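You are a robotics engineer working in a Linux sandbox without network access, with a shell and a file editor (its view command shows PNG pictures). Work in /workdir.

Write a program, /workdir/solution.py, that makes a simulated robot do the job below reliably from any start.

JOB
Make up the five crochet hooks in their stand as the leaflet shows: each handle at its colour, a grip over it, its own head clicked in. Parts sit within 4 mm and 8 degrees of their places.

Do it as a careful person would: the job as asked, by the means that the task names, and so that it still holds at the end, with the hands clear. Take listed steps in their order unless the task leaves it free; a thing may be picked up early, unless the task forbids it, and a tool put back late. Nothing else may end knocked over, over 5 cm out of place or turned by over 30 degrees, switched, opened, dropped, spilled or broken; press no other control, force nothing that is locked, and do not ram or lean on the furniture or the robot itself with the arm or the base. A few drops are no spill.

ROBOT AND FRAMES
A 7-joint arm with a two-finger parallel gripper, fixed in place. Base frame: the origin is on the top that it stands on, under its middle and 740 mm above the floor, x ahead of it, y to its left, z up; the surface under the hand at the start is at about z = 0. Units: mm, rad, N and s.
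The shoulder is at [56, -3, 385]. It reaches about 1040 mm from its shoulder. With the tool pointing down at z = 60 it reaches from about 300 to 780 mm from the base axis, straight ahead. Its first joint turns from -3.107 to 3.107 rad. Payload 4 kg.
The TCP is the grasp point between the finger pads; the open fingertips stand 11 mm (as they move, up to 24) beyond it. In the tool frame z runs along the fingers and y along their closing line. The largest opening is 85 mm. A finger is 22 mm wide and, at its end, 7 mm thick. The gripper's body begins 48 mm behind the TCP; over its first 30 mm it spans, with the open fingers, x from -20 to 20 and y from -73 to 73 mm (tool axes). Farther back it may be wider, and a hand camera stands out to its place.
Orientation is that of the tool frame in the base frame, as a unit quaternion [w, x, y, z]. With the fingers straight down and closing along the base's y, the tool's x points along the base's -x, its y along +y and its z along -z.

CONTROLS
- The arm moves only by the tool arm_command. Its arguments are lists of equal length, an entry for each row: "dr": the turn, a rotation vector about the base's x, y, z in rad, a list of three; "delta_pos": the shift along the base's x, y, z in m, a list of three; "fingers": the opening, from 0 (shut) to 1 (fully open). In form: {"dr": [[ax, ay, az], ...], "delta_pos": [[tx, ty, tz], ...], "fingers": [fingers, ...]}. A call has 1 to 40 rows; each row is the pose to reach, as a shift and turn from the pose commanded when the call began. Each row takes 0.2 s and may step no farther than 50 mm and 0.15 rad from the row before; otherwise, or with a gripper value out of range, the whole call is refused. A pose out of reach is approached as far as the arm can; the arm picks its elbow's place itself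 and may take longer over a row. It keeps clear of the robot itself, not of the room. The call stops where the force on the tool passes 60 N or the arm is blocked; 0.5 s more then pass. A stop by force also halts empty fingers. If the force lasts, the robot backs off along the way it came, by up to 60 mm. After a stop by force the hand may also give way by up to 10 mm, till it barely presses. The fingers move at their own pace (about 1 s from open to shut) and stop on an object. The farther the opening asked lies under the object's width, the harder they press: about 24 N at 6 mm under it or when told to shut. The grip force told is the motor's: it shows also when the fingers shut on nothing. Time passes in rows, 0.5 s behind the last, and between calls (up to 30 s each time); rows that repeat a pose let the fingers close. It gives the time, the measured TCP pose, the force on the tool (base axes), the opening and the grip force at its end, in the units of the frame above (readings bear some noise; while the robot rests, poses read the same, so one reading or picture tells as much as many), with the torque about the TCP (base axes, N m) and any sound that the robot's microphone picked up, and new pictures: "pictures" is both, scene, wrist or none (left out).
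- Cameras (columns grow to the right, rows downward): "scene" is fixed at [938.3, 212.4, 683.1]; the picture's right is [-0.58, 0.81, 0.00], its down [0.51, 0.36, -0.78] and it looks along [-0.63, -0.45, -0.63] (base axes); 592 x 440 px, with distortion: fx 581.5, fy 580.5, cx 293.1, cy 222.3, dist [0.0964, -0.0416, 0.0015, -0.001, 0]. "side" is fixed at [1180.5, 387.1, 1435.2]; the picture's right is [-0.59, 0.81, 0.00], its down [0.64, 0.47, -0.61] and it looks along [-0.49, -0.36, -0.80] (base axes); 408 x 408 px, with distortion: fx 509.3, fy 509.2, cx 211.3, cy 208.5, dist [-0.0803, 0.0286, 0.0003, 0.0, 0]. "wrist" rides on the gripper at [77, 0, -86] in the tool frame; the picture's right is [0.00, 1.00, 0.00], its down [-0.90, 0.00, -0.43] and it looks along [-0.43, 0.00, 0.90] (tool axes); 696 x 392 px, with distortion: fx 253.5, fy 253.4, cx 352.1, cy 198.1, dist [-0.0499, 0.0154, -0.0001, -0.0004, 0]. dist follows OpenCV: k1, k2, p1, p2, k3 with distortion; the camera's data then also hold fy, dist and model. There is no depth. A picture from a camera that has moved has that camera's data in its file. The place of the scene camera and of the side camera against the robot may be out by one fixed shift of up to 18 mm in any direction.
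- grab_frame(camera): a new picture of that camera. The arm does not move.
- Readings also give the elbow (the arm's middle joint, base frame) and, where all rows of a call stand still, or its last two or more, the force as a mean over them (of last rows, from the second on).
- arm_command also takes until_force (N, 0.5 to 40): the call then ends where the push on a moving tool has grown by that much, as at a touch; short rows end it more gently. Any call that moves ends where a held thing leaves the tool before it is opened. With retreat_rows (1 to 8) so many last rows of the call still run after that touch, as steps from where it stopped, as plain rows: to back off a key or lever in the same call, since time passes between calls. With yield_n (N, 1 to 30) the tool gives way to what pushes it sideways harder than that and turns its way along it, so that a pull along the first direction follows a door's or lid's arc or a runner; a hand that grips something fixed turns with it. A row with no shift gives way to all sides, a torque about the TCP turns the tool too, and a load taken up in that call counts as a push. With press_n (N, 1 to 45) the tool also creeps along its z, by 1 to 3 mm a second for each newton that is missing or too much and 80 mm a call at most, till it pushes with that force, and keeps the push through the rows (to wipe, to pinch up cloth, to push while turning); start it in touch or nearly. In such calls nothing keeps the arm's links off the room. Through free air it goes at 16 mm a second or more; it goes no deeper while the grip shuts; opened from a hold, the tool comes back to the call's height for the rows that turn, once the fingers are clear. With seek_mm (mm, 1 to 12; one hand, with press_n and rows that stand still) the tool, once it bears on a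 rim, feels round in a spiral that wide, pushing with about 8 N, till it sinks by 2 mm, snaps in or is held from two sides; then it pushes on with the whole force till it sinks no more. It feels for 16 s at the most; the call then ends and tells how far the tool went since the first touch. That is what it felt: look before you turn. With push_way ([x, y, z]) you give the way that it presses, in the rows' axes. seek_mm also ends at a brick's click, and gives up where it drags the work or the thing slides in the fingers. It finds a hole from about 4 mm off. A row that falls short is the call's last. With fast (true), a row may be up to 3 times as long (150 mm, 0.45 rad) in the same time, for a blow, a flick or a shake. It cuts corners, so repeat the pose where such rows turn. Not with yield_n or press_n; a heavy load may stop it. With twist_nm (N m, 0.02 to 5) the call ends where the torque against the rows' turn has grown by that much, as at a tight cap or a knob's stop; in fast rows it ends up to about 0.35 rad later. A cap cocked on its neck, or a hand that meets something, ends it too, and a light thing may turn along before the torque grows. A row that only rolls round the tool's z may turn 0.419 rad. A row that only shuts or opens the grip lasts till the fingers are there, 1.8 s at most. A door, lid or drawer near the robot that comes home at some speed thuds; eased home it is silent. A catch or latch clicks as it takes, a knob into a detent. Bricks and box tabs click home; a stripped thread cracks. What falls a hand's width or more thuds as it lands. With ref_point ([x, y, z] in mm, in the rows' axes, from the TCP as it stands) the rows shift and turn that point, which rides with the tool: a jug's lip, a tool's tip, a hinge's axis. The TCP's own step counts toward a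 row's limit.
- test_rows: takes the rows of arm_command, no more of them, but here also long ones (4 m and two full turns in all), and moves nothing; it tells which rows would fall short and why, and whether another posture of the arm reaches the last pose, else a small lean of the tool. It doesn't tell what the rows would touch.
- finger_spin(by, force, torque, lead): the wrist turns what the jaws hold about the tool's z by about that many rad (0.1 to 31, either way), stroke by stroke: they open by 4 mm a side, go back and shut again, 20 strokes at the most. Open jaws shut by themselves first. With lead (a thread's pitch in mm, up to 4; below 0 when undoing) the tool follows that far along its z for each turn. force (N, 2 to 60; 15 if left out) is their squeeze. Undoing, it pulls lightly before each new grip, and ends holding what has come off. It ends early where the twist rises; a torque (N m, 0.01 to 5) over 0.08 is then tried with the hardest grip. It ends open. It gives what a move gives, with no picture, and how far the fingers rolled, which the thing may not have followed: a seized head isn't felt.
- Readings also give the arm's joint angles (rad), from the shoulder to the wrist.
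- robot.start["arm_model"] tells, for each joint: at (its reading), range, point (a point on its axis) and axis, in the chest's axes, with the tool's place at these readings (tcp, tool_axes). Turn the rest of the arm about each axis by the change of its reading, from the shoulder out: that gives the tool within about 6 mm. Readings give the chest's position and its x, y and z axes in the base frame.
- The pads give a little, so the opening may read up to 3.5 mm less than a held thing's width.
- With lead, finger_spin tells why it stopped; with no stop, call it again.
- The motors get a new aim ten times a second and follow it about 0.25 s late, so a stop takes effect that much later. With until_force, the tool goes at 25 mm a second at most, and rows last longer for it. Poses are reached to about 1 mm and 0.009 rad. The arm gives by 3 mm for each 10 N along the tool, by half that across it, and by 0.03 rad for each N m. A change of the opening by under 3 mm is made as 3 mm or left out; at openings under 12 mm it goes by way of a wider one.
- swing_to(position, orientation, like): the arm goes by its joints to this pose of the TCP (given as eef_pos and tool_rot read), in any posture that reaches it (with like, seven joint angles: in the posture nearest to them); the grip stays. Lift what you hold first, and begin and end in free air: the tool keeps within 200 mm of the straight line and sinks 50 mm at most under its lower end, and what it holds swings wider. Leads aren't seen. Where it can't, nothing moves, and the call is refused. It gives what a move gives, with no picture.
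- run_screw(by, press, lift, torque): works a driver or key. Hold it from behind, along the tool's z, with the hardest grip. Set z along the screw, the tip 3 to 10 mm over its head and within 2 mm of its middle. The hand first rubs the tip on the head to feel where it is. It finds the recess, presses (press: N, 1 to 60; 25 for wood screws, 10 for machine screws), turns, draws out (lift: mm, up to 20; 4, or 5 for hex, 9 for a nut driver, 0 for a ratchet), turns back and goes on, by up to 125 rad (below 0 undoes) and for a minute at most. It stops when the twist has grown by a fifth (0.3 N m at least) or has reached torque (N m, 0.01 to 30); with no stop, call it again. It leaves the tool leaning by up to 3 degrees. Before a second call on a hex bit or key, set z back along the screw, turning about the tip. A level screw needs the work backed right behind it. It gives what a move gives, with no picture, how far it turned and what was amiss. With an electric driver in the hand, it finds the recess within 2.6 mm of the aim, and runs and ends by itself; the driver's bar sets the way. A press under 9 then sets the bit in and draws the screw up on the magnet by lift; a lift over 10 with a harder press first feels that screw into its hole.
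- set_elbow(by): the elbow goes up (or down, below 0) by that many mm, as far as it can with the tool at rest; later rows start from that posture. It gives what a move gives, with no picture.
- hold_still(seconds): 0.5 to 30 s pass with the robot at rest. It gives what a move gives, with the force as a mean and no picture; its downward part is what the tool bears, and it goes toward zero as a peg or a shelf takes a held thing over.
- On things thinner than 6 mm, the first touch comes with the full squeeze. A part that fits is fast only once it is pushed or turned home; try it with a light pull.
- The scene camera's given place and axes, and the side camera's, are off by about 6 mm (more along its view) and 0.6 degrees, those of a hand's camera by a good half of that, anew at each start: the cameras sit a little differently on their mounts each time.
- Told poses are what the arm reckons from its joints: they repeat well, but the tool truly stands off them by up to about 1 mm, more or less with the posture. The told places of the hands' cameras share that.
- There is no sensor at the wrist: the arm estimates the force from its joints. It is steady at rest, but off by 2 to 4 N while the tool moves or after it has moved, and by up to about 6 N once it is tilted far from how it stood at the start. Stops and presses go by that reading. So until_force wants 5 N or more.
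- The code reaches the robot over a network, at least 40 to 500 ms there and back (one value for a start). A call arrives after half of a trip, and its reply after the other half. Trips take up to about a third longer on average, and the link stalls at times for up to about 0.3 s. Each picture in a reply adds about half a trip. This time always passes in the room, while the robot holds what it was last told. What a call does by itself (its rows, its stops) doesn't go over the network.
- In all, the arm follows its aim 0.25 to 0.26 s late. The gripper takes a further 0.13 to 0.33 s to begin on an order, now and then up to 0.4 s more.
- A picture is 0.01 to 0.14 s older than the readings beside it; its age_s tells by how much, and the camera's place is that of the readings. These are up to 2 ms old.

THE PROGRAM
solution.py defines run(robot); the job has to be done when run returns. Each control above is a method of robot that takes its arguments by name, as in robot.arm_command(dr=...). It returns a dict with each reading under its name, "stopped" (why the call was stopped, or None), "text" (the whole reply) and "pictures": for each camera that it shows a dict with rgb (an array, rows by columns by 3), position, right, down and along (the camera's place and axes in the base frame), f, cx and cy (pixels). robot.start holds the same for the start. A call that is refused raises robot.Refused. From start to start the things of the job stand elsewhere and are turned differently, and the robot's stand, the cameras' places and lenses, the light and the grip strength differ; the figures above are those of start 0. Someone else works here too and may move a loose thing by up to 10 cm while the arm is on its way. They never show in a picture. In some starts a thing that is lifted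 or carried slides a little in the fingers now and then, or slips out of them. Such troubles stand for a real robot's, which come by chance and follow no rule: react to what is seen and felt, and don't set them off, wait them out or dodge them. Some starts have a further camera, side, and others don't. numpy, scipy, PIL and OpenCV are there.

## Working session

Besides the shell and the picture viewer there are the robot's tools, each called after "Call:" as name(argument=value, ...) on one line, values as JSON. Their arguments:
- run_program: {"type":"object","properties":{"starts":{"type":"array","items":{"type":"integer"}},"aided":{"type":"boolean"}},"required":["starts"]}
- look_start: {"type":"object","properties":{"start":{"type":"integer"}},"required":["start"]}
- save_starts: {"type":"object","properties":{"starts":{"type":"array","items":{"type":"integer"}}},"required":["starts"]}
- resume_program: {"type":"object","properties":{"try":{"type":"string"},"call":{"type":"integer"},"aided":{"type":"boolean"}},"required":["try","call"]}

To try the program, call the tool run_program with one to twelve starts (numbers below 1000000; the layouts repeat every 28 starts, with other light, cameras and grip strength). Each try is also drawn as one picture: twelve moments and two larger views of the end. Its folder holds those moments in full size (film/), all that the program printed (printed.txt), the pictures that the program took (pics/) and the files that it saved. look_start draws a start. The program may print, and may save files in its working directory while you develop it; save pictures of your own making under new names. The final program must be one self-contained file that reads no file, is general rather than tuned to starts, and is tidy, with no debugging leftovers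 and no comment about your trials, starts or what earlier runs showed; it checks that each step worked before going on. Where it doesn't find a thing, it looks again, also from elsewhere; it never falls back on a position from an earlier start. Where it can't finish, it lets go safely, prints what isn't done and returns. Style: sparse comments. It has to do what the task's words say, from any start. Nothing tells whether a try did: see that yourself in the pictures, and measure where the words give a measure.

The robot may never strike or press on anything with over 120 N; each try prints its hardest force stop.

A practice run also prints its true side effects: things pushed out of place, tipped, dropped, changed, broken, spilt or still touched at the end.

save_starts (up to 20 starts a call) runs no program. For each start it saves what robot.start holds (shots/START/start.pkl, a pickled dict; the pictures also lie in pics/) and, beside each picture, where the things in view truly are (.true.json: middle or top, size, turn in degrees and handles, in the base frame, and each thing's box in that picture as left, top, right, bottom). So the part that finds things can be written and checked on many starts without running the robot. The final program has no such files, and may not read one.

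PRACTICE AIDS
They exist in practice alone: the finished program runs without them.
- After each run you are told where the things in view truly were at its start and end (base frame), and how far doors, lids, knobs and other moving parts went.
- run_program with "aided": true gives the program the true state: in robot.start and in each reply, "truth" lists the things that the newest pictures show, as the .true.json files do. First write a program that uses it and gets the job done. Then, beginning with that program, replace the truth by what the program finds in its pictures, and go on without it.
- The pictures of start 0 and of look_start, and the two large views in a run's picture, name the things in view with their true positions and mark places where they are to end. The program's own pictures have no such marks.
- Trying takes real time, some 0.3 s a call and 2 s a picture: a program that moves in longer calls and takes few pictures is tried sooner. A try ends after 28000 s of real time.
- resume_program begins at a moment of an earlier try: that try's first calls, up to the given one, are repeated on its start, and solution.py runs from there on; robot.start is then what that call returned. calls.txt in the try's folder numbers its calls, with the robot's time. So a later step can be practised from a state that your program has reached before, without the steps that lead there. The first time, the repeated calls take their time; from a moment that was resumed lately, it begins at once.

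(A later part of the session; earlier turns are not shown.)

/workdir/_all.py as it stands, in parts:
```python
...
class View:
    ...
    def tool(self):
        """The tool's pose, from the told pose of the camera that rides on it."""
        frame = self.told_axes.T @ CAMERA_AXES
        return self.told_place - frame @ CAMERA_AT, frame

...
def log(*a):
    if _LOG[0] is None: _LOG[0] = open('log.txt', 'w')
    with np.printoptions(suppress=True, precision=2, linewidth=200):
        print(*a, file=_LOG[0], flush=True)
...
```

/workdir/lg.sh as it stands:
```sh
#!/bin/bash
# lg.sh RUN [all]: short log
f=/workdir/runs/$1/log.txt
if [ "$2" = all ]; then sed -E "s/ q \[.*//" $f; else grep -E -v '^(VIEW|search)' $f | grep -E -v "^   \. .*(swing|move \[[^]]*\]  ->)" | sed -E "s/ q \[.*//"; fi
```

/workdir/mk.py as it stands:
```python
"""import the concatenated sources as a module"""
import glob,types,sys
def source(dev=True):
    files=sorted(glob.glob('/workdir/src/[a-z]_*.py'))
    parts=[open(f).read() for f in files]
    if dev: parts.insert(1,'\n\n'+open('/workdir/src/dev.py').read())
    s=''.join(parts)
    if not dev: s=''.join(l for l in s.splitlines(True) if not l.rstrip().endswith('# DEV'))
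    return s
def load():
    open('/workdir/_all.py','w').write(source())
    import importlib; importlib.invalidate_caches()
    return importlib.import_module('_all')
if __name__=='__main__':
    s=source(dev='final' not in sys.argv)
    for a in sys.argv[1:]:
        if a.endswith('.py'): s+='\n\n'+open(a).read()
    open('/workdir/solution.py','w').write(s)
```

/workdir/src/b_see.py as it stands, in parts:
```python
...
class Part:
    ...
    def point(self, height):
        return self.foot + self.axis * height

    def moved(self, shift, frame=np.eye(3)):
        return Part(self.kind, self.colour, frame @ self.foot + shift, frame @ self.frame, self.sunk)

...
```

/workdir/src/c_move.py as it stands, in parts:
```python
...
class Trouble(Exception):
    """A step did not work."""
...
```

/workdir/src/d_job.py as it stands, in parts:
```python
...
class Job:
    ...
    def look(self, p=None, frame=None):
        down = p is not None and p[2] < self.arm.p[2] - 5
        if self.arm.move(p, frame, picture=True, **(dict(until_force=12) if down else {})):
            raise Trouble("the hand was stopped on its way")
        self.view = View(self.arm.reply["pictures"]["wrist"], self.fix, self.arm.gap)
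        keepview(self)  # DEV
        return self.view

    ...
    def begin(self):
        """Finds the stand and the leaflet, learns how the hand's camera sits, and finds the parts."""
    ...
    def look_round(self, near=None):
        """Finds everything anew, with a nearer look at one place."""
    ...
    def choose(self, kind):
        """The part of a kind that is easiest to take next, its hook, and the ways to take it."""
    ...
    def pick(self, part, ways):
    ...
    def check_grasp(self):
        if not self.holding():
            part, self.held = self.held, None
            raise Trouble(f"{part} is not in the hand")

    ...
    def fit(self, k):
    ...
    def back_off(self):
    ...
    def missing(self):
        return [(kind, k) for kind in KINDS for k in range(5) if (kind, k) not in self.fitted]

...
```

View /workdir/v/m.png

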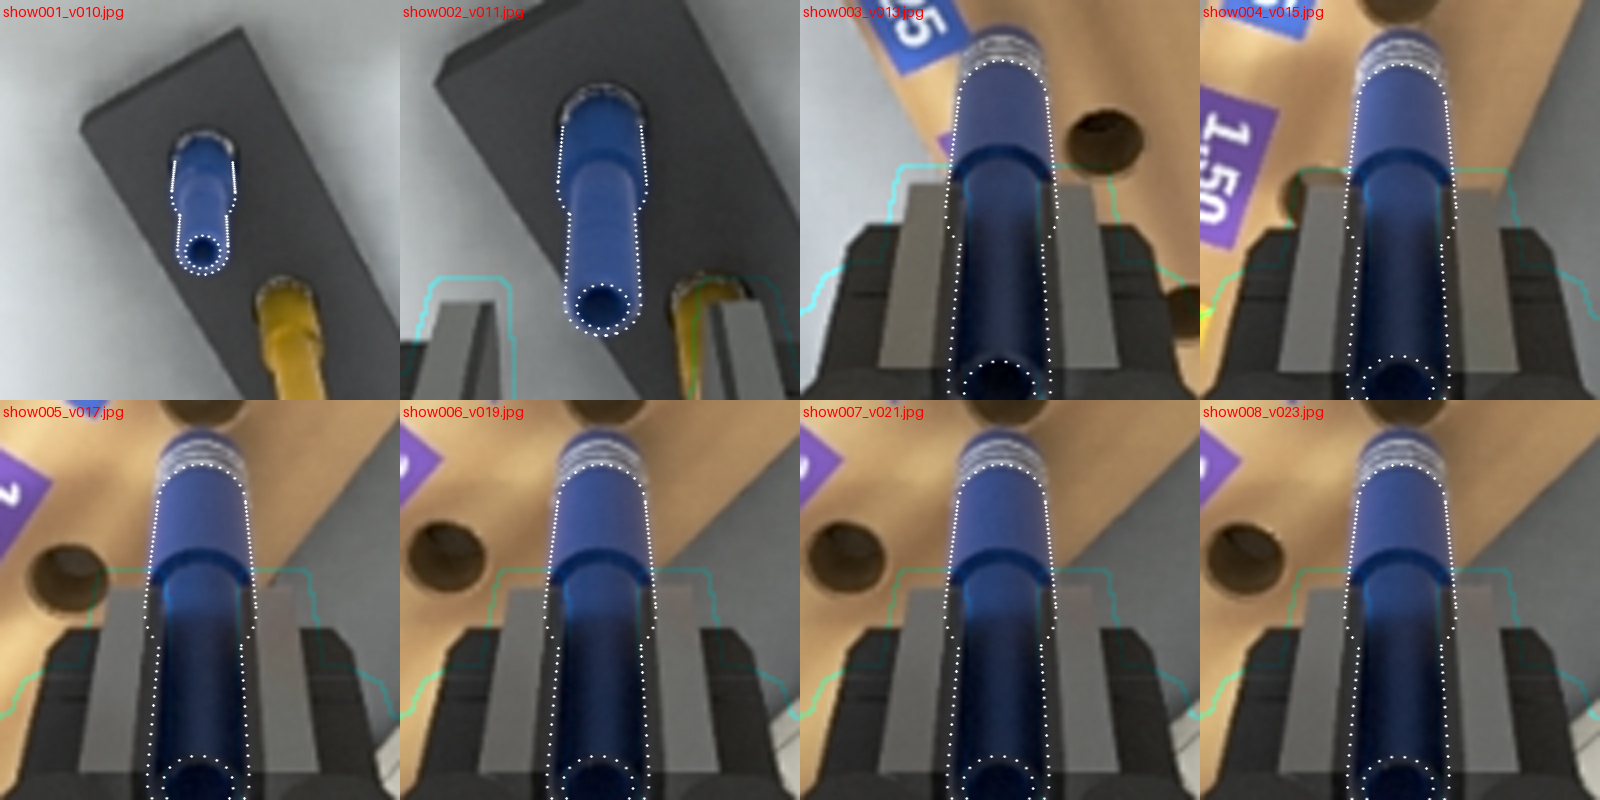

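```bash
cd /workdir && python3 - <<'E'
import pickle,glob
for f in sorted(glob.glob('runs/011_start14/view*.pkl'))[9:14]:
    d=pickle.load(open(f,'rb'))
    print(f,d.keys(),d.get('held'))
    if d.get('truth'):
        for t in d['truth'][:30]: print('   ',t)
        break
E
cat tr.py; head -c 1500 shots/0/*wrist*.true.json 2>/dev/null || ls shots/0 shots/0/pics; for r in 012_start8 012_start10; do ./lg.sh $r | grep -E "GRASP|held|TROUBLE|FITTED|ENTER|HOME" | head -40; done
```

```text
runs/011_start14/view010.pkl dict_keys(['pic', 'gap', 'fix', 't', 'stand', 'truth', 'held', 'fitted']) None
runs/011_start14/view011.pkl dict_keys(['pic', 'gap', 'fix', 't', 'stand', 'truth', 'held', 'fitted']) None
runs/011_start14/view012.pkl dict_keys(['pic', 'gap', 'fix', 't', 'stand', 'truth', 'held', 'fitted']) ('handle', 'green', array([ 7.15769765,  0.        , 82.09813772]), array([[-0.99372634,  0.        , -0.11183903],
       [ 0.        ,  1.        , -0.        ],
       [ 0.11183903, -0.        , -0.99372634]]))
runs/011_start14/view013.pkl dict_keys(['pic', 'gap', 'fix', 't', 'stand', 'truth', 'held', 'fitted']) ('handle', 'green', array([6.65730547e+00, 5.00285657e-02, 8.27270252e+01]), array([[-9.91896173e-01,  4.66578501e-05, -1.27317247e-01],
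       [-3.04064286e-06,  9.99999924e-01,  3.90170452e-04],
       [ 1.27317256e-01,  3.87382592e-04, -9.91896097e-01]]))
runs/011_start14/view014.pkl dict_keys(['pic', 'gap', 'fix', 't', 'stand', 'truth', 'held', 'fitted']) ('handle', 'green', array([ 6.27627687e+00, -7.75487474e-03,  8.34956939e+01]), array([[-9.91595624e-01,  8.17757276e-05, -1.29898110e-01],
       [-4.40906805e-06,  9.99999780e-01,  6.63233666e-04],
       [ 1.29898136e-01,  6.58191709e-04, -9.91595405e-01]]))
import json,pickle,numpy as np
def truth(i):
    T={}
    for c in ['scene','wrist','side']:
        try: d=json.load(open(f'/workdir/shots/{i}/pics/000_{c}.true.json'))
        except: continue
        for t in d['things']: T[(t['name'],tuple(t['centre']))]=t
    return list(T.values())
def start(i): return pickle.load(open(f'/workdir/shots/{i}/start.pkl','rb'))
shots/0:
pics
start.pkl

shots/0/pics:
000_scene.json
000_scene.png
000_scene.true.json
000_side.json
000_side.png
000_side.true.json
000_wrist.json
000_wrist.png
000_wrist.true.json
GRASP the red handle [634.75 -99.95  56.9 ] cost 0.07 tilt -0
held steady 0.69 [0.01 0.09 0.07] slid 0.77 [-0.37  0.03  2.15] tilt -4.9 
ENTER handle lag -0.3
HOME handle short -0.2
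FITTED handle 1 [ 0.31 -0.26 -0.01]
GRASP the green handle [734.65 -97.21  56.9 ] cost 0.03 tilt -0
held steady 0.44 [ 0.02  0.01 -0.  ] slid 0.63 [-0.24 -0.03  2.16] tilt -6.0 SLIP
ENTER handle lag 7.9
held steady 0.45 [ 0.01 -0.03 -0.02] slid 0.46 [-0.01 -0.03 -0.01] tilt -0.3 
ENTER handle lag 7.9
held steady 0.47 [ 0.03 -0.07  0.03] slid 0.49 [ 0.19 -0.07 -0.18] tilt -0.3 
ENTER handle lag 7.3
held steady 0.34 [-0.03 -0.08 -0.09] slid 0.47 [-0.18 -0.01  0.05] tilt -1.7 SLIP
ENTER handle lag 8.7
held steady 0.47 [ 0.01 -0.07 -0.04] slid 0.46 [ 0.29 -0.05 -0.47] tilt -0.3 
ENTER handle lag 8.4
held steady 0.42 [ 0.01 -0.05 -0.04] slid 0.45 [-0.17 -0.03  1.77] tilt -0.1 
ENTER handle lag 8.0
TROUBLE the green handle does not go into its place
GRASP the green handle [732.7  -97.14  56.9 ] cost 0.13 tilt -0
held steady 0.29 [0.12 0.08 0.2 ] slid 0.61 [0.21 0.04 3.37] tilt -5.5 SLIP
ENTER handle lag 9.1
held steady 0.70 [-0.    0.07  0.02] slid 0.73 [ -0.4    0.07 -10.31] tilt -3.7 
ENTER handle lag 8.8
held steady 0.51 [-0.04  0.14  0.04] slid 0.75 [-0.32  0.14 -9.66] tilt -2.6 SLIP
ENTER handle lag 0.0
HOME handle short 14.7
held steady 0.44 [-0.05  0.14  0.  ] slid 0.70 [-0.18  0.11  0.54] tilt 2.3 SLIP
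ENTER handle lag 0.3
HOME handle short 15.8
held steady 0.44 [-0.08  0.19 -0.03] slid 0.69 [-0.35  0.13  2.68] tilt 2.4 SLIP
ENTER handle lag 2.1
HOME handle short 17.0
held steady 0.30 [-0.05  0.15 -0.  ] slid 0.71 [0.55 0.18 7.55] tilt 7.1 SLIP
ENTER handle lag 9.1
TROUBLE the green handle does not go into its place
GRASP the purple handle [683.53 -98.54  56.9 ] cost 0.39 tilt -6
held steady 0.46 [0.07 0.04 0.16] slid 0.71 [-0.12 -0.1   3.08] tilt -6.5 SLIP
ENTER handle lag 8.7
held steady 0.72 [-0.03  0.02  0.01] slid 0.76 [-0.66  0.03 -0.18] tilt -0.7 
GRASP the purple handle [121.95 544.32  56.9 ] cost 0.06 tilt -0
held steady 0.33 [-0.   -0.09 -0.04] slid 0.50 [0.01 0.1  1.83] tilt -5.6 SLIP
ENTER handle lag 7.6
held steady 0.46 [-0.01  0.1   0.  ] slid 0.48 [-0.3   0.08  1.93] tilt 0.3 
ENTER handle lag 7.3
held steady 0.46 [ 0.    0.13 -0.01] slid 0.50 [-0.31  0.1   1.89] tilt 0.2 
ENTER handle lag 7.0
held steady 0.46 [ 0.    0.13 -0.01] slid 0.50 [-0.31  0.1   1.91] tilt 0.2 
ENTER handle lag 7.4
held steady 0.49 [-0.    0.12 -0.03] slid 0.49 [ 0.14  0.13 -0.27] tilt -0.1 
ENTER handle lag 7.4
held steady 0.49 [ 0.02  0.13 -0.03] slid 0.50 [ 0.11  0.17 -0.05] tilt -0.3 
ENTER handle lag 7.3
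TROUBLE the purple handle does not go into its place
GRASP the yellow handle [126.84 644.24  56.9 ] cost 0.06 tilt -0
held steady 0.44 [0.05 0.11 0.13] slid 0.72 [-0.54  0.08  3.09] tilt -4.3 SLIP
ENTER handle lag 8.7
held steady 0.69 [-0.05  0.07 -0.07] slid 0.77 [-0.68  0.06  1.18] tilt -1.1 
ENTER handle lag 8.4
held steady 0.62 [-0.05  0.06 -0.07] slid 0.70 [-0.24  0.02  0.52] tilt -1.1 
ENTER handle lag 5.5
held steady 0.62 [-0.11  0.08 -0.2 ] slid 0.78 [-0.65  0.04  1.04] tilt -2.1 SLIP
ENTER handle lag 9.7
held steady 0.75 [-0.04  0.13 -0.05] slid 0.77 [-0.48  0.1   1.07] tilt -1.0 
ENTER handle lag 8.4
held steady 0.71 [-0.05  0.17 -0.12] slid 0.77 [ 0.11  0.14 -0.16] tilt -0.8 
ENTER handle lag 9.0
TROUBLE the yellow handle does not go into its place
GRASP the purple handle [121.9  544.42  56.9 ] cost 0.07 tilt -0
held steady 0.46 [ 0.13 -0.13  0.2 ] slid 0.71 [-0.25 -0.06  2.71] tilt -5.7 SLIP
ENTER handle lag 8.0
held steady 0.64 [-0.   -0.22  0.12] slid 0.73 [-0.17 -0.2   0.37] tilt 0.6 
ENTER handle lag 7.9
held steady 0.55 [ 0.07 -0.24  0.22] slid 0.72 [ 0.27 -0.22 -0.3 ] tilt 1.5 SLIP
ENTER handle lag 7.3
held steady 0.56 [ 0.07 -0.24  0.21] slid 0.74 [ 0.27 -0.25 -0.34] tilt 1.4 SLIP
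ENTER handle lag 7.3
held steady 0.69 [-0.02 -0.24  0.09] slid 0.75 [ 0.11 -0.24 -0.04] tilt 0.6 
ENTER handle lag 7.3
held steady 0.65 [-0.02 -0.19  0.11] slid 0.70 [ 0.19 -0.18 -0.13] tilt 0.9 
```

```bash
cd /workdir && python3 - <<'E'
import json
d=json.load(open('shots/0/pics/000_scene.true.json'))
print(d.keys())
for t in d['things']: print(t)
E
grep -E "^held|HOME|ENTER|FITTED" runs/012_start10/log.txt | sed -n 1,200p | grep -c FITTED; tail -3 runs/012_start10/log.txt | cut -c1-300
```

```text
dict_keys(['time_s', 'things'])
{'name': 'hook stand', 'centre': [387.0, -309.0, 17.0], 'size': [270.0, 72.0, 34.0], 'yaw': -177.0, 'tilt': 0, 'foot_top_z': [0.0, 34.0], 'box': [166, 198, 295, 314]}
{'name': 'green hook handle', 'centre': [531.0, -174.0, 49.0], 'size': [16.0, 16.0, 86.0], 'yaw': -173.0, 'tilt': 0, 'foot_top_z': [6.0, 92.0], 'box': [236, 300, 249, 341]}
{'name': 'rubber grip', 'centre': [699.0, -252.0, 20.0], 'size': [21.0, 20.0, 39.0], 'yaw': -168.0, 'tilt': 0, 'foot_top_z': [0.0, 39.0], 'box': [106, 376, 128, 407]}
{'name': 'red hook handle', 'centre': [432.0, -186.0, 49.0], 'size': [16.0, 16.0, 86.0], 'yaw': -173.0, 'tilt': 0, 'foot_top_z': [6.0, 92.0], 'box': [272, 258, 283, 297]}
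{'name': 'rubber grip', 'centre': [566.0, -269.0, 20.0], 'size': [21.0, 20.0, 39.0], 'yaw': 18.0, 'tilt': 0, 'foot_top_z': [0.0, 39.0], 'box': [171, 310, 188, 337]}
{'name': 'blue hook handle', 'centre': [630.0, -163.0, 49.0], 'size': [16.0, 16.0, 86.0], 'yaw': -173.0, 'tilt': 0, 'foot_top_z': [6.0, 92.0], 'box': [192, 350, 209, 393]}
{'name': 'rubber grip', 'centre': [185.0, -332.0, 20.0], 'size': [21.0, 20.0, 39.0], 'yaw': 68.0, 'tilt': 0, 'foot_top_z': [0.0, 39.0], 'box': [288, 179, 299, 202]}
{'name': 'purple hook handle', 'centre': [481.0, -180.0, 49.0], 'size': [16.0, 16.0, 86.0], 'yaw': -173.0, 'tilt': 0, 'foot_top_z': [6.0, 92.0], 'box': [255, 278, 267, 318]}
{'name': 'rubber grip', 'centre': [133.0, -269.0, 20.0], 'size': [21.0, 20.0, 39.0], 'yaw': 156.0, 'tilt': 0, 'foot_top_z': [0.0, 39.0], 'box': [328, 178, 340, 199]}
{'name': 'yellow hook handle', 'centre': [581.0, -169.0, 49.0], 'size': [16.0, 16.0, 86.0], 'yaw': -173.0, 'tilt': 0, 'foot_top_z': [6.0, 92.0], 'box': [215, 324, 230, 366]}
{'name': 'rubber grip', 'centre': [155.0, -375.0, 20.0], 'size': [21.0, 20.0, 39.0], 'yaw': 159.0, 'tilt': 0, 'foot_top_z': [0.0, 39.0], 'box': [280, 166, 290, 187]}
{'name': 'green hook head', 'centre': [201.0, -131.0, 44.0], 'size': [16.0, 16.0, 68.0], 'yaw': 162.0, 'tilt': 0, 'foot_top_z': [10.0, 78.0], 'box': [375, 206, 384, 233]}
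{'name': 'red hook head', 'centre': [344.0, -177.0, 44.0], 'size': [16.0, 16.0, 68.0], 'yaw': 162.0, 'tilt': 0, 'foot_top_z': [10.0, 78.0], 'box': [308, 239, 319, 268]}
{'name': 'blue hook head', 'centre': [153.0, -116.0, 44.0], 'size': [16.0, 16.0, 68.0], 'yaw': 162.0, 'tilt': 0, 'foot_top_z': [10.0, 78.0], 'box': [395, 195, 404, 223]}
{'name': 'purple hook head', 'centre': [296.0, -162.0, 44.0], 'size': [16.0, 16.0, 68.0], 'yaw': 162.0, 'tilt': 0, 'foot_top_z': [10.0, 78.0], 'box': [331, 227, 342, 256]}
{'name': 'yellow hook head', 'centre': [249.0, -146.0, 44.0], 'size': [16.0, 16.0, 68.0], 'yaw': 162.0, 'tilt': 0, 'foot_top_z': [10.0, 78.0], 'box': [354, 216, 363, 245]}
1
search handle blue True [(np.float64(0.16), [126.0, 747.0, 8.0])]
search handle yellow True []
missing [('handle', 'blue', 1), ('handle', 'yellow', 1)]
```

```bash
cd /workdir && rm -f runs/012_start*/view*.pkl.bak && cat > exp2.py <<'E'
def _truth_held(job):
    r = job.arm.reply
    if job.held is None or not r.get('truth'): return None
    tcp, frame = job.view.tool()
    part = job.held.moved(tcp, frame)
    mid = part.point(dict(handle=43, grip=19.5, head=34)[part.kind])
    name = 'rubber grip' if part.kind == 'grip' else f'{part.colour} hook {part.kind}'
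    c = [t for t in r['truth'] if t['name'] == name]
    if not c:
        log('TRUE not seen'); return None
    t = min(c, key=lambda t: np.linalg.norm(np.array(t['centre']) - mid))
    d = part.frame.T @ (np.array(t['centre']) - mid)
    log('TRUE', part.kind, 'off(part axes)', d.round(1), 'tilt', t['tilt'], 'pred tilt %.0f' % np.degrees(np.arccos(min(part.axis[2], 1))), 'yaw', t['yaw'], t['foot_top_z'], 'gap', r['finger_gap'], r['gripper_force'], 'BIG' * int(np.linalg.norm(d) > 1.8))
    return d
_keepview = keepview
def keepview(job):
    _keepview(job); _truth_held(job)
def _see_held(self, view):
    self.check_grasp()
    d = _truth_held(self)
    if d is not None and 1.8 < np.linalg.norm(d) < 30:
        self.held = self.held.moved(self.held.frame @ (d * (1, 0, 1)))
Job.see_held = _see_held
_pick = Job.pick
def _pick2(self, part, ways):
    mv = self.arm.move
    def move(p=None, frame=None, step=40, **k):
        if self.held is not None and step == 8:
            self.look(); r = mv(p, frame, step=step, **k); self.look(); return r
        return mv(p, frame, step=step, **k)
    self.arm.move = move
    try: _pick(self, part, ways)
    finally: del self.arm.move
    self.look()
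Job.pick = _pick2
_work = Job.work
def _work2(self):
    self.begin()
    setbacks = 0
    while setbacks < 4 and self.missing():
        kind, near = self.missing()[0][0], None
        try:
            choice = self.choose(kind)
            if choice is None:
                setbacks += 2
                raise Trouble(f"no {kind} is to be had")
            part, k, ways = choice
            self.pick(part, ways)
            self.fit(k)
        except Trouble as trouble:
            log("TROUBLE", trouble)
            setbacks += 1
            near = self.arm.here
            self.back_off()
            self.look_round(near)
Job.work = _work2
E
python3 mk.py exp2.py
```

```text
(no output)
```

Call:
run_program(starts=[0,8,10,21], aided=true)

```text
start 0: the program ran to its end; ended at 762 s after 395 calls; force stops 0; side effects: none; picture: runs/013_start0/film.png
truly, at the start (base frame, mm): hook stand middle [387.0, -309.0, 17.0], turned -177.0 degrees; green hook handle middle [531.0, -174.0, 49.0], turned -173.0 degrees; rubber grip middle [699.0, -252.0, 20.0], turned -168.0 degrees; red hook handle middle [432.0, -186.0, 49.0], turned -173.0 degrees; rubber grip middle [566.0, -269.0, 20.0], turned 18.0 degrees; blue hook handle middle [630.0, -163.0, 49.0], turned -173.0 degrees; rubber grip middle [185.0, -332.0, 20.0], turned 68.0 degrees; purple hook handle middle [481.0, -180.0, 49.0], turned -173.0 degrees; rubber grip middle [133.0, -269.0, 20.0], turned 156.0 degrees; yellow hook handle middle [581.0, -169.0, 49.0], turned -173.0 degrees; rubber grip middle [155.0, -375.0, 20.0], turned 159.0 degrees; green hook head middle [201.0, -131.0, 44.0], turned 162.0 degrees; red hook head middle [344.0, -177.0, 44.0], turned 162.0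 degrees; blue hook head middle [153.0, -116.0, 44.0], turned 162.0 degrees; purple hook head middle [296.0, -162.0, 44.0], turned 162.0 degrees; yellow hook head middle [249.0, -146.0, 44.0], turned 162.0 degrees
truly, at the end (base frame, mm): hook stand middle [387.0, -309.0, 17.0], turned -177.0 degrees; green hook handle middle [491.0, -303.0, 55.0], turned -173.0 degrees; rubber grip middle [438.0, -306.0, 78.0], turned -168.0 degrees; red hook handle middle [439.0, -306.0, 55.0], turned -173.0 degrees; rubber grip middle [490.0, -303.0, 78.0], turned 16.0 degrees; blue hook handle middle [387.0, -309.0, 55.0], turned -174.0 degrees; rubber grip middle [335.0, -311.0, 78.0], turned 121.0 degrees; purple hook handle middle [335.0, -311.0, 55.0], turned 178.0 degrees; rubber grip middle [387.0, -308.0, 78.0], turned -130.0 degrees; yellow hook handle middle [283.0, -314.0, 55.0], turned 150.0 degrees; rubber grip middle [283.0, -313.0, 78.0], turned -161.0 degrees; green hook head middle [491.0, -303.0, 120.0], turned 170.0 degrees; red hook head middle [439.0, -306.0, 120.0], turned 155.0 degrees; blue hook head middle [387.0, -309.0, 120.0], turned 132.0 degrees; purple hook head middle [335.0, -311.0, 120.0], turned 162.0 degrees; yellow hook head middle [283.0, -314.0, 120.0], turned 95.0 degrees

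start 8: the program ran to its end; ended at 1006 s after 499 calls; force stops 0; side effects: none; picture: runs/013_start8/film.png
truly, at the start (base frame, mm): hook stand middle [667.0, -312.0, 17.0], turned -5.0 degrees; green hook handle middle [735.0, -97.0, 49.0], turned -178.0 degrees; rubber grip middle [962.0, -346.0, 20.0], turned -95.0 degrees; red hook handle middle [635.0, -100.0, 49.0], turned -178.0 degrees; rubber grip middle [909.0, -240.0, 20.0], turned 38.0 degrees; blue hook handle middle [835.0, -94.0, 49.0], turned -178.0 degrees; rubber grip middle [403.0, -262.0, 20.0], turned 169.0 degrees; purple hook handle middle [685.0, -98.0, 49.0], turned -178.0 degrees; rubber grip middle [388.0, -416.0, 20.0], turned -162.0 degrees; yellow hook handle middle [785.0, -96.0, 49.0], turned -178.0 degrees; rubber grip middle [461.0, -278.0, 20.0], turned -149.0 degrees; green hook head middle [450.0, -185.0, 44.0], turned -176.0 degrees; red hook head middle [600.0, -173.0, 44.0], turned -176.0 degrees; blue hook head middle [400.0, -188.0, 44.0], turned -176.0 degrees; purple hook head middle [550.0, -177.0, 44.0], turned -176.0 degrees; yellow hook head middle [500.0, -181.0, 44.0], turned -176.0 degrees
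truly, at the end (base frame, mm): hook stand middle [667.0, -312.0, 17.0], turned -5.0 degrees; green hook handle middle [563.0, -303.0, 55.0], turned -178.0 degrees; rubber grip middle [718.0, -316.0, 78.0], turned 176.0 degrees; red hook handle middle [615.0, -308.0, 55.0], turned -178.0 degrees; rubber grip middle [771.0, -321.0, 78.0], turned -13.0 degrees; blue hook handle middle [667.0, -312.0, 55.0], turned -178.0 degrees; rubber grip middle [668.0, -312.0, 78.0], turned -121.0 degrees; purple hook handle middle [719.0, -316.0, 55.0], turned 167.0 degrees; rubber grip middle [615.0, -308.0, 78.0], turned -161.0 degrees; yellow hook handle middle [770.0, -321.0, 55.0], turned -178.0 degrees; rubber grip middle [564.0, -303.0, 78.0], turned -149.0 degrees; green hook head middle [563.0, -303.0, 120.0], turned -176.0 degrees; red hook head middle [615.0, -308.0, 120.0], turned -176.0 degrees; blue hook head middle [667.0, -312.0, 120.0], turned -108.0 degrees; purple hook head middle [719.0, -316.0, 120.0], turned -56.0 degrees; yellow hook head middle [771.0, -321.0, 120.0], turned 72.0 degrees

start 10: the program ran to its end; ended at 435 s after 210 calls; force stops 0; side effects: none; picture: runs/013_start10/film.png
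truly, at the start (base frame, mm): hook stand middle [277.0, 441.0, 17.0], turned 82.0 degrees; green hook handle middle [124.0, 594.0, 49.0], turned -93.0 degrees; rubber grip middle [149.0, 779.0, 20.0], turned 179.0 degrees; red hook handle middle [119.0, 494.0, 49.0], turned -93.0 degrees; rubber grip middle [270.0, 614.0, 20.0], turned -9.0 degrees; blue hook handle middle [129.0, 694.0, 49.0], turned -93.0 degrees; rubber grip middle [283.0, 232.0, 20.0], turned -49.0 degrees; purple hook handle middle [122.0, 544.0, 49.0], turned -93.0 degrees; rubber grip middle [369.0, 191.0, 20.0], turned -25.0 degrees; yellow hook handle middle [126.0, 644.0, 49.0], turned -93.0 degrees; rubber grip middle [233.0, 244.0, 20.0], turned -59.0 degrees; green hook head middle [136.0, 200.0, 44.0], turned -85.0 degrees; red hook head middle [123.0, 350.0, 44.0], turned -85.0 degrees; blue hook head middle [140.0, 151.0, 44.0], turned -85.0 degrees; purple hook head middle [127.0, 300.0, 44.0], turned -85.0 degrees; yellow hook head middle [131.0, 250.0, 44.0], turned -85.0 degrees
truly, at the end (base frame, mm): hook stand middle [277.0, 441.0, 17.0], turned 82.0 degrees; green hook handle middle [263.0, 338.0, 55.0], turned -63.0 degrees; rubber grip middle [149.0, 779.0, 20.0], turned 179.0 degrees; red hook handle middle [270.0, 389.0, 55.0], turned -101.0 degrees; rubber grip middle [270.0, 614.0, 20.0], turned -9.0 degrees; blue hook handle middle [278.0, 441.0, 55.0], turned -90.0 degrees; rubber grip middle [283.0, 232.0, 20.0], turned -49.0 degrees; purple hook handle middle [285.0, 492.0, 55.0], turned -93.0 degrees; rubber grip middle [369.0, 191.0, 20.0], turned -25.0 degrees; yellow hook handle middle [126.0, 644.0, 49.0], turned -92.0 degrees; rubber grip middle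 [233.0, 244.0, 20.0], turned -59.0 degrees; green hook head middle [136.0, 200.0, 44.0], turned -85.0 degrees; red hook head middle [123.0, 350.0, 44.0], turned -85.0 degrees; blue hook head middle [140.0, 151.0, 44.0], turned -85.0 degrees; purple hook head middle [127.0, 300.0, 44.0], turned -85.0 degrees; yellow hook head middle [131.0, 250.0, 44.0], turned -85.0 degrees
Not done: the handle of the yellow hook.
Not done: the grip of the green hook.
Not done: the grip of the red hook.
Not done: the grip of the blue hook.
Not done: the grip of the purple hook.
Not done: the grip of the yellow hook.
Not done: the head of the green hook.
Not done: the head of the red hook.
Not done: the head of the blue hook.
Not done: the head of the purple hook.
Not done: the head of the yellow hook.

start 21: the program ran to its end; ended at 893 s after 386 calls; force stops 0; side effects: none; picture: runs/013_start21/film.png
truly, at the start (base frame, mm): hook stand middle [133.0, -557.0, 17.0], turned -57.0 degrees; green hook handle middle [341.0, -536.0, 49.0], turned 117.0 degrees; rubber grip middle [168.0, -763.0, 20.0], turned 74.0 degrees; red hook handle middle [296.0, -447.0, 49.0], turned 117.0 degrees; rubber grip middle [234.0, -696.0, 20.0], turned -42.0 degrees; blue hook handle middle [386.0, -625.0, 49.0], turned 117.0 degrees; rubber grip middle [-8.0, -454.0, 20.0], turned -178.0 degrees; purple hook handle middle [318.0, -492.0, 49.0], turned 117.0 degrees; rubber grip middle [-36.0, -484.0, 20.0], turned -139.0 degrees; yellow hook handle middle [364.0, -581.0, 49.0], turned 117.0 degrees; rubber grip middle [16.0, -397.0, 20.0], turned -161.0 degrees; green hook head middle [126.0, -290.0, 44.0], turned 153.0 degrees; red hook head middle [260.0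, -358.0, 44.0], turned 153.0 degrees; blue hook head middle [81.0, -268.0, 44.0], turned 153.0 degrees; purple hook head middle [215.0, -335.0, 44.0], turned 153.0 degrees; yellow hook head middle [171.0, -313.0, 44.0], turned 153.0 degrees
truly, at the end (base frame, mm): hook stand middle [133.0, -557.0, 17.0], turned -57.0 degrees; green hook handle middle [77.0, -469.0, 55.0], turned 117.0 degrees; rubber grip middle [162.0, -601.0, 78.0], turned 81.0 degrees; red hook handle middle [105.0, -514.0, 55.0], turned 117.0 degrees; rubber grip middle [190.0, -645.0, 78.0], turned -50.0 degrees; blue hook handle middle [133.0, -558.0, 55.0], turned 109.0 degrees; rubber grip middle [77.0, -470.0, 78.0], turned 159.0 degrees; purple hook handle middle [162.0, -601.0, 55.0], turned 116.0 degrees; rubber grip middle [6.0, -536.0, 10.0], turned -138.0 degrees; yellow hook handle middle [190.0, -645.0, 55.0], turned 116.0 degrees; rubber grip middle [105.0, -514.0, 78.0], turned -147.0 degrees; green hook head middle [126.0, -290.0, 44.0], turned 153.0 degrees; red hook head middle [260.0, -358.0, 44.0], turned 153.0 degrees; blue hook head middle [81.0, -268.0, 44.0], turned 153.0 degrees; purple hook head middle [215.0, -335.0, 44.0], turned 153.0 degrees; yellow hook head middle [171.0, -313.0, 44.0], turned 153.0 degrees
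Not done: the grip of the blue hook.
Not done: the head of the green hook.
Not done: the head of the red hook.
Not done: the head of the blue hook.
Not done: the head of the purple hook.
Not done: the head of the yellow hook.
```

```bash
cd /workdir; for r in 0 8 10 21; do echo == $r; grep -c TRUE runs/013_start$r/log.txt; ./lg.sh 013_start$r | grep -E "BIG|TROUBLE|MISS|not seen|no way|refused|look_from|missing \[\(" | cut -c1-200| head -40; done
```

```text
== 0
90
TROUBLE a grip is not in the hand
== 8
102
TRUE grip off(part axes) [ 1.8 -0.4  0.1] tilt 0 pred tilt 0 yaw -96.0 [0.0, 39.0] gap 19.7 3.5 BIG
TRUE grip off(part axes) [ 2.  -0.   0.3] tilt 0 pred tilt 0 yaw -156.0 [142.0, 181.0] gap 19.7 3.6 BIG
TROUBLE the arm finds no way there
TROUBLE the arm finds no way there
TROUBLE the arm finds no way there
== 10
28
TROUBLE the arm finds no way there
missing [('handle', 'green', 1), ('handle', 'red', 1), ('handle', 'blue', 1), ('handle', 'yellow', 1)]
missing [('handle', 'green', 1), ('handle', 'red', 1), ('handle', 'blue', 1), ('handle', 'yellow', 1)]
missing [('handle', 'green', 1), ('handle', 'red', 1), ('handle', 'blue', 1), ('handle', 'yellow', 1)]
refused it found no way there; nothing moved
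refused it found no way there; nothing moved
refused it found no way there; nothing moved
refused it found no way there; nothing moved
refused it found no way there; nothing moved
refused it found no way there; nothing moved
refused it found no way there; nothing moved
look_from the arm finds no way there
refused it found no way there; nothing moved
refused it found no way there; nothing moved
refused it found no way there; nothing moved
refused it found no way there; nothing moved
refused it found no way there; nothing moved
refused it found no way there; nothing moved
refused it found no way there; nothing moved
look_from the arm finds no way there
refused it found no way there; nothing moved
refused it found no way there; nothing moved
refused it found no way there; nothing moved
refused it found no way there; nothing moved
refused it found no way there; nothing moved
refused it found no way there; nothing moved
refused it found no way there; nothing moved
look_from the arm finds no way there
missing [('handle', 'green', 1), ('handle', 'red', 1), ('handle', 'blue', 1), ('handle', 'yellow', 1)]
missing [('handle', 'blue', 1), ('handle', 'yellow', 1)]
missing [('handle', 'yellow', 1)]
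missing [('handle', 'yellow', 1)]
missing [('handle', 'yellow', 1)]
TROUBLE no handle is to be had
== 21
73
TROUBLE the arm finds no way there
missing [('handle', 'blue', 1), ('handle', 'yellow', 1)]
missing [('handle', 'blue', 1), ('handle', 'yellow', 1)]
missing [('handle', 'blue', 1), ('handle', 'yellow', 1)]
missing [('handle', 'blue', 1)]
TROUBLE a grip is no longer where it was
TROUBLE the stand can't be made out
TROUBLE a grip is not in the hand
```

```bash
cd /workdir && for r in 0 8; do echo == $r; ./lg.sh 013_start$r | grep -E "GRASP|ENTER|HOME|FITTED|handle top" | cut -c1-120| tr '\n' '|' | sed 's/|GRASP/\nGRASP/g' | sed -E 's/ (handle|grip|head) (lag|short)/ /g'; echo; done
```

```text
== 0
GRASP the blue handle [ 630.31 -162.85   56.9 ] cost 0.05 tilt -0|ENTER  0.1|HOME  -0.2|FITTED handle 2 [-0.08  0.3  -0.  ]
GRASP the green handle [ 530.91 -174.2    56.9 ] cost 0.04 tilt -0|ENTER  -0.4|HOME  0.0|FITTED handle 0 [-1.19 -0.33 -0.01]
GRASP the purple handle [ 481.12 -180.07   56.9 ] cost 0.15 tilt -0|ENTER  0.2|HOME  0.2|FITTED handle 3 [-0.79  0.24 -0.02]
GRASP the red handle [ 431.5  -185.64   56.9 ] cost 0.20 tilt -0|ENTER  -0.6|HOME  0.1|FITTED handle 1 [-1.14 -0.14 -0.02]
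GRASP the yellow handle [ 580.55 -168.69   56.9 ] cost 0.40 tilt -6|ENTER  -0.4|HOME  -0.1|FITTED handle 4 [ 0.12  0.3  -0.01]
GRASP a grip [ 565.5  -269.29   19.5 ] cost 0.07 tilt -0|handle top at [-0.91  0.08 39.68]|ENTER  0.2|HOME  -0.8|FITTED grip 0 [-0.04 -0.32 -0.03]
GRASP a grip [ 698.41 -251.81   19.5 ] cost 0.07 tilt -0|handle top at [-0.86 -0.01 39.68]|ENTER  -0.2|HOME  -0.5|FITTED grip 1 [-0.28 -0.09 -0.03]
GRASP a grip [ 154.75 -374.51   19.5 ] cost 0.58 tilt -6|handle top at [-0.68  0.61 39.69]|ENTER  0.3|HOME  -0.6|FITTED grip 4 [-0.25  0.5  -0.04]
GRASP a grip [ 184.9 -331.6   19.5] cost 0.71 tilt -12
GRASP a grip [ 185.19 -331.57   19.5 ] cost 0.79 tilt -12|handle top at [-0.39  0.25 39.69]|ENTER  0.0|HOME  -0.8|FITTED grip 3 [ 0.17 -0.26 -0.03]
GRASP a grip [ 133.08 -268.94   19.5 ] cost 0.97 tilt -18|handle top at [-0.12  0.22 39.69]|ENTER  -0.1|HOME  -1.0|FITTED grip 2 [ 0.39  0.12 -0.01]
GRASP the red head [ 343.68 -176.65   29.8 ] cost 1.25 tilt -12|handle top at [-0.22 -0.14 12.  ]|ENTER  0.7|HOME  -0.4 snap|FITTED head 1 [-0.38 -0.16  0.  ]
GRASP the purple head [ 296.23 -161.42   29.8 ] cost 1.49 tilt -18|handle top at [-0.44  0.13 12.  ]|ENTER  0.9|HOME  -0.5 snap|FITTED head 3 [0.23 0.01 0.  ]
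GRASP the yellow head [ 248.53 -146.05   29.8 ] cost 1.85 tilt -24|handle top at [-0.09  0.28 12.  ]|ENTER  0.7|HOME  -0.5 snap|FITTED head 4 [-0.55  0.2   0.  ]
GRASP the green head [ 200.77 -130.62   29.8 ] cost 2.09 tilt -24|handle top at [-0.29  0.   12.  ]|ENTER  0.7|HOME  -0.4 snap|FITTED head 0 [-0.42 -0.4  -0.  ]
GRASP the blue head [ 153.68 -115.66   29.8 ] cost 2.74 tilt -36|handle top at [ 0.36  0.34 12.  ]|ENTER  0.5|HOME  -0.8 snap|FITTED head 2 [ 0.16 -0.18 -0.01]|
== 8
GRASP the red handle [ 634.67 -100.02   56.9 ] cost 0.07 tilt -0|ENTER  -0.1|HOME  -0.2|FITTED handle 1 [-0.67  0.17 -0.01]
GRASP the green handle [734.55 -97.09  56.9 ] cost 0.04 tilt -0|ENTER  -0.1|HOME  0.4|FITTED handle 0 [-0.27 -0.29 -0.01]
GRASP the purple handle [684.63 -98.67  56.9 ] cost 0.33 tilt 6|ENTER  -0.5|HOME  -0.3|FITTED handle 3 [-0.71  0.34 -0.  ]
GRASP the yellow handle [784.51 -96.    56.9 ] cost 0.89 tilt 18|ENTER  -0.0|HOME  -0.0|FITTED handle 4 [ 0.02 -0.36  0.  ]
GRASP the blue handle [834.71 -94.57  56.9 ] cost 0.93 tilt 18|ENTER  -0.2|HOME  0.1|FITTED handle 2 [ 0.68 -0.19 -0.  ]
GRASP a grip [ 460.15 -278.1    19.5 ] cost 0.06 tilt -0|handle top at [-0.08 -0.26 39.69]|ENTER  -0.2|HOME  -0.8|FITTED grip 0 [ 0.12 -0.05 -0.03]
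GRASP a grip [ 387.26 -415.94   19.5 ] cost 0.06 tilt -0|handle top at [-0.62 -0.2  39.7 ]|ENTER  -0.1|HOME  -0.7|FITTED grip 1 [-0.42  0.06 -0.03]
GRASP a grip [ 402.73 -262.79   19.5 ] cost 0.44 tilt -6|handle top at [ 0.44 -0.16 39.68]|ENTER  0.2|HOME  -0.3|FITTED grip 2 [ 1.19  0.11 -0.03]
GRASP a grip [ 909.18 -240.38   19.5 ] cost 2.26 tilt -36|handle top at [-0.05 -0.32 39.7 ]|ENTER  -0.3|HOME  0.0|FITTED grip 4 [-0.07  0.26 -0.05]
GRASP a grip [ 962.24 -346.09   19.5 ] cost 5.30 tilt 66
GRASP a grip [ 962.12 -346.49   19.5 ] cost 6.68 tilt 66
GRASP a grip [ 962.66 -346.56   19.5 ] cost 8.17 tilt 66
GRASP a grip [ 962.69 -346.8    19.5 ] cost 9.61 tilt 54|handle top at [-0.17  0.51 39.7 ]|ENTER  -0.5|HOME  -0.6|FITTED grip 3 [-0.1   0.16  0.01]
GRASP the red head [ 599.69 -173.69   29.8 ] cost 0.81 tilt -0|handle top at [-0.61 -0.24 12.  ]|ENTER  0.8|HOME  -0.4 snap|FITTED head 1 [-1.1  0.1  0. ]
GRASP the green head [ 450.   -185.02   29.8 ] cost 1.03 tilt 6|handle top at [-0.67  0.32 12.  ]|ENTER  0.6|HOME  -0.3 snap|FITTED head 0 [-0.83  0.17  0.01]
GRASP the purple head [ 549.79 -177.4    29.8 ] cost 1.16 tilt 6|handle top at [-0.32  0.1  12.  ]|ENTER  0.9|HOME  3.8 None|HOME  -0.6 snap|FITTED head 3 [-0.38  0.    0.01]
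GRASP the blue head [ 400.24 -189.12   29.8 ] cost 1.23 tilt -6|handle top at [ 0.58 -0.18 12.  ]|ENTER  0.9|HOME  3.0 None|HOME  -0.7 snap|FITTED head 2 [-0.22  0.19  0.01]
GRASP the yellow head [ 499.99 -181.29   29.8 ] cost 1.72 tilt 18|handle top at [ 0.26 -0.3  12.  ]|ENTER  1.1|HOME  4.1 None|HOME  3.5 None|HOME  -3.1 snap|FITTED head 4 [-0.22 -0.01  0.01]|
```

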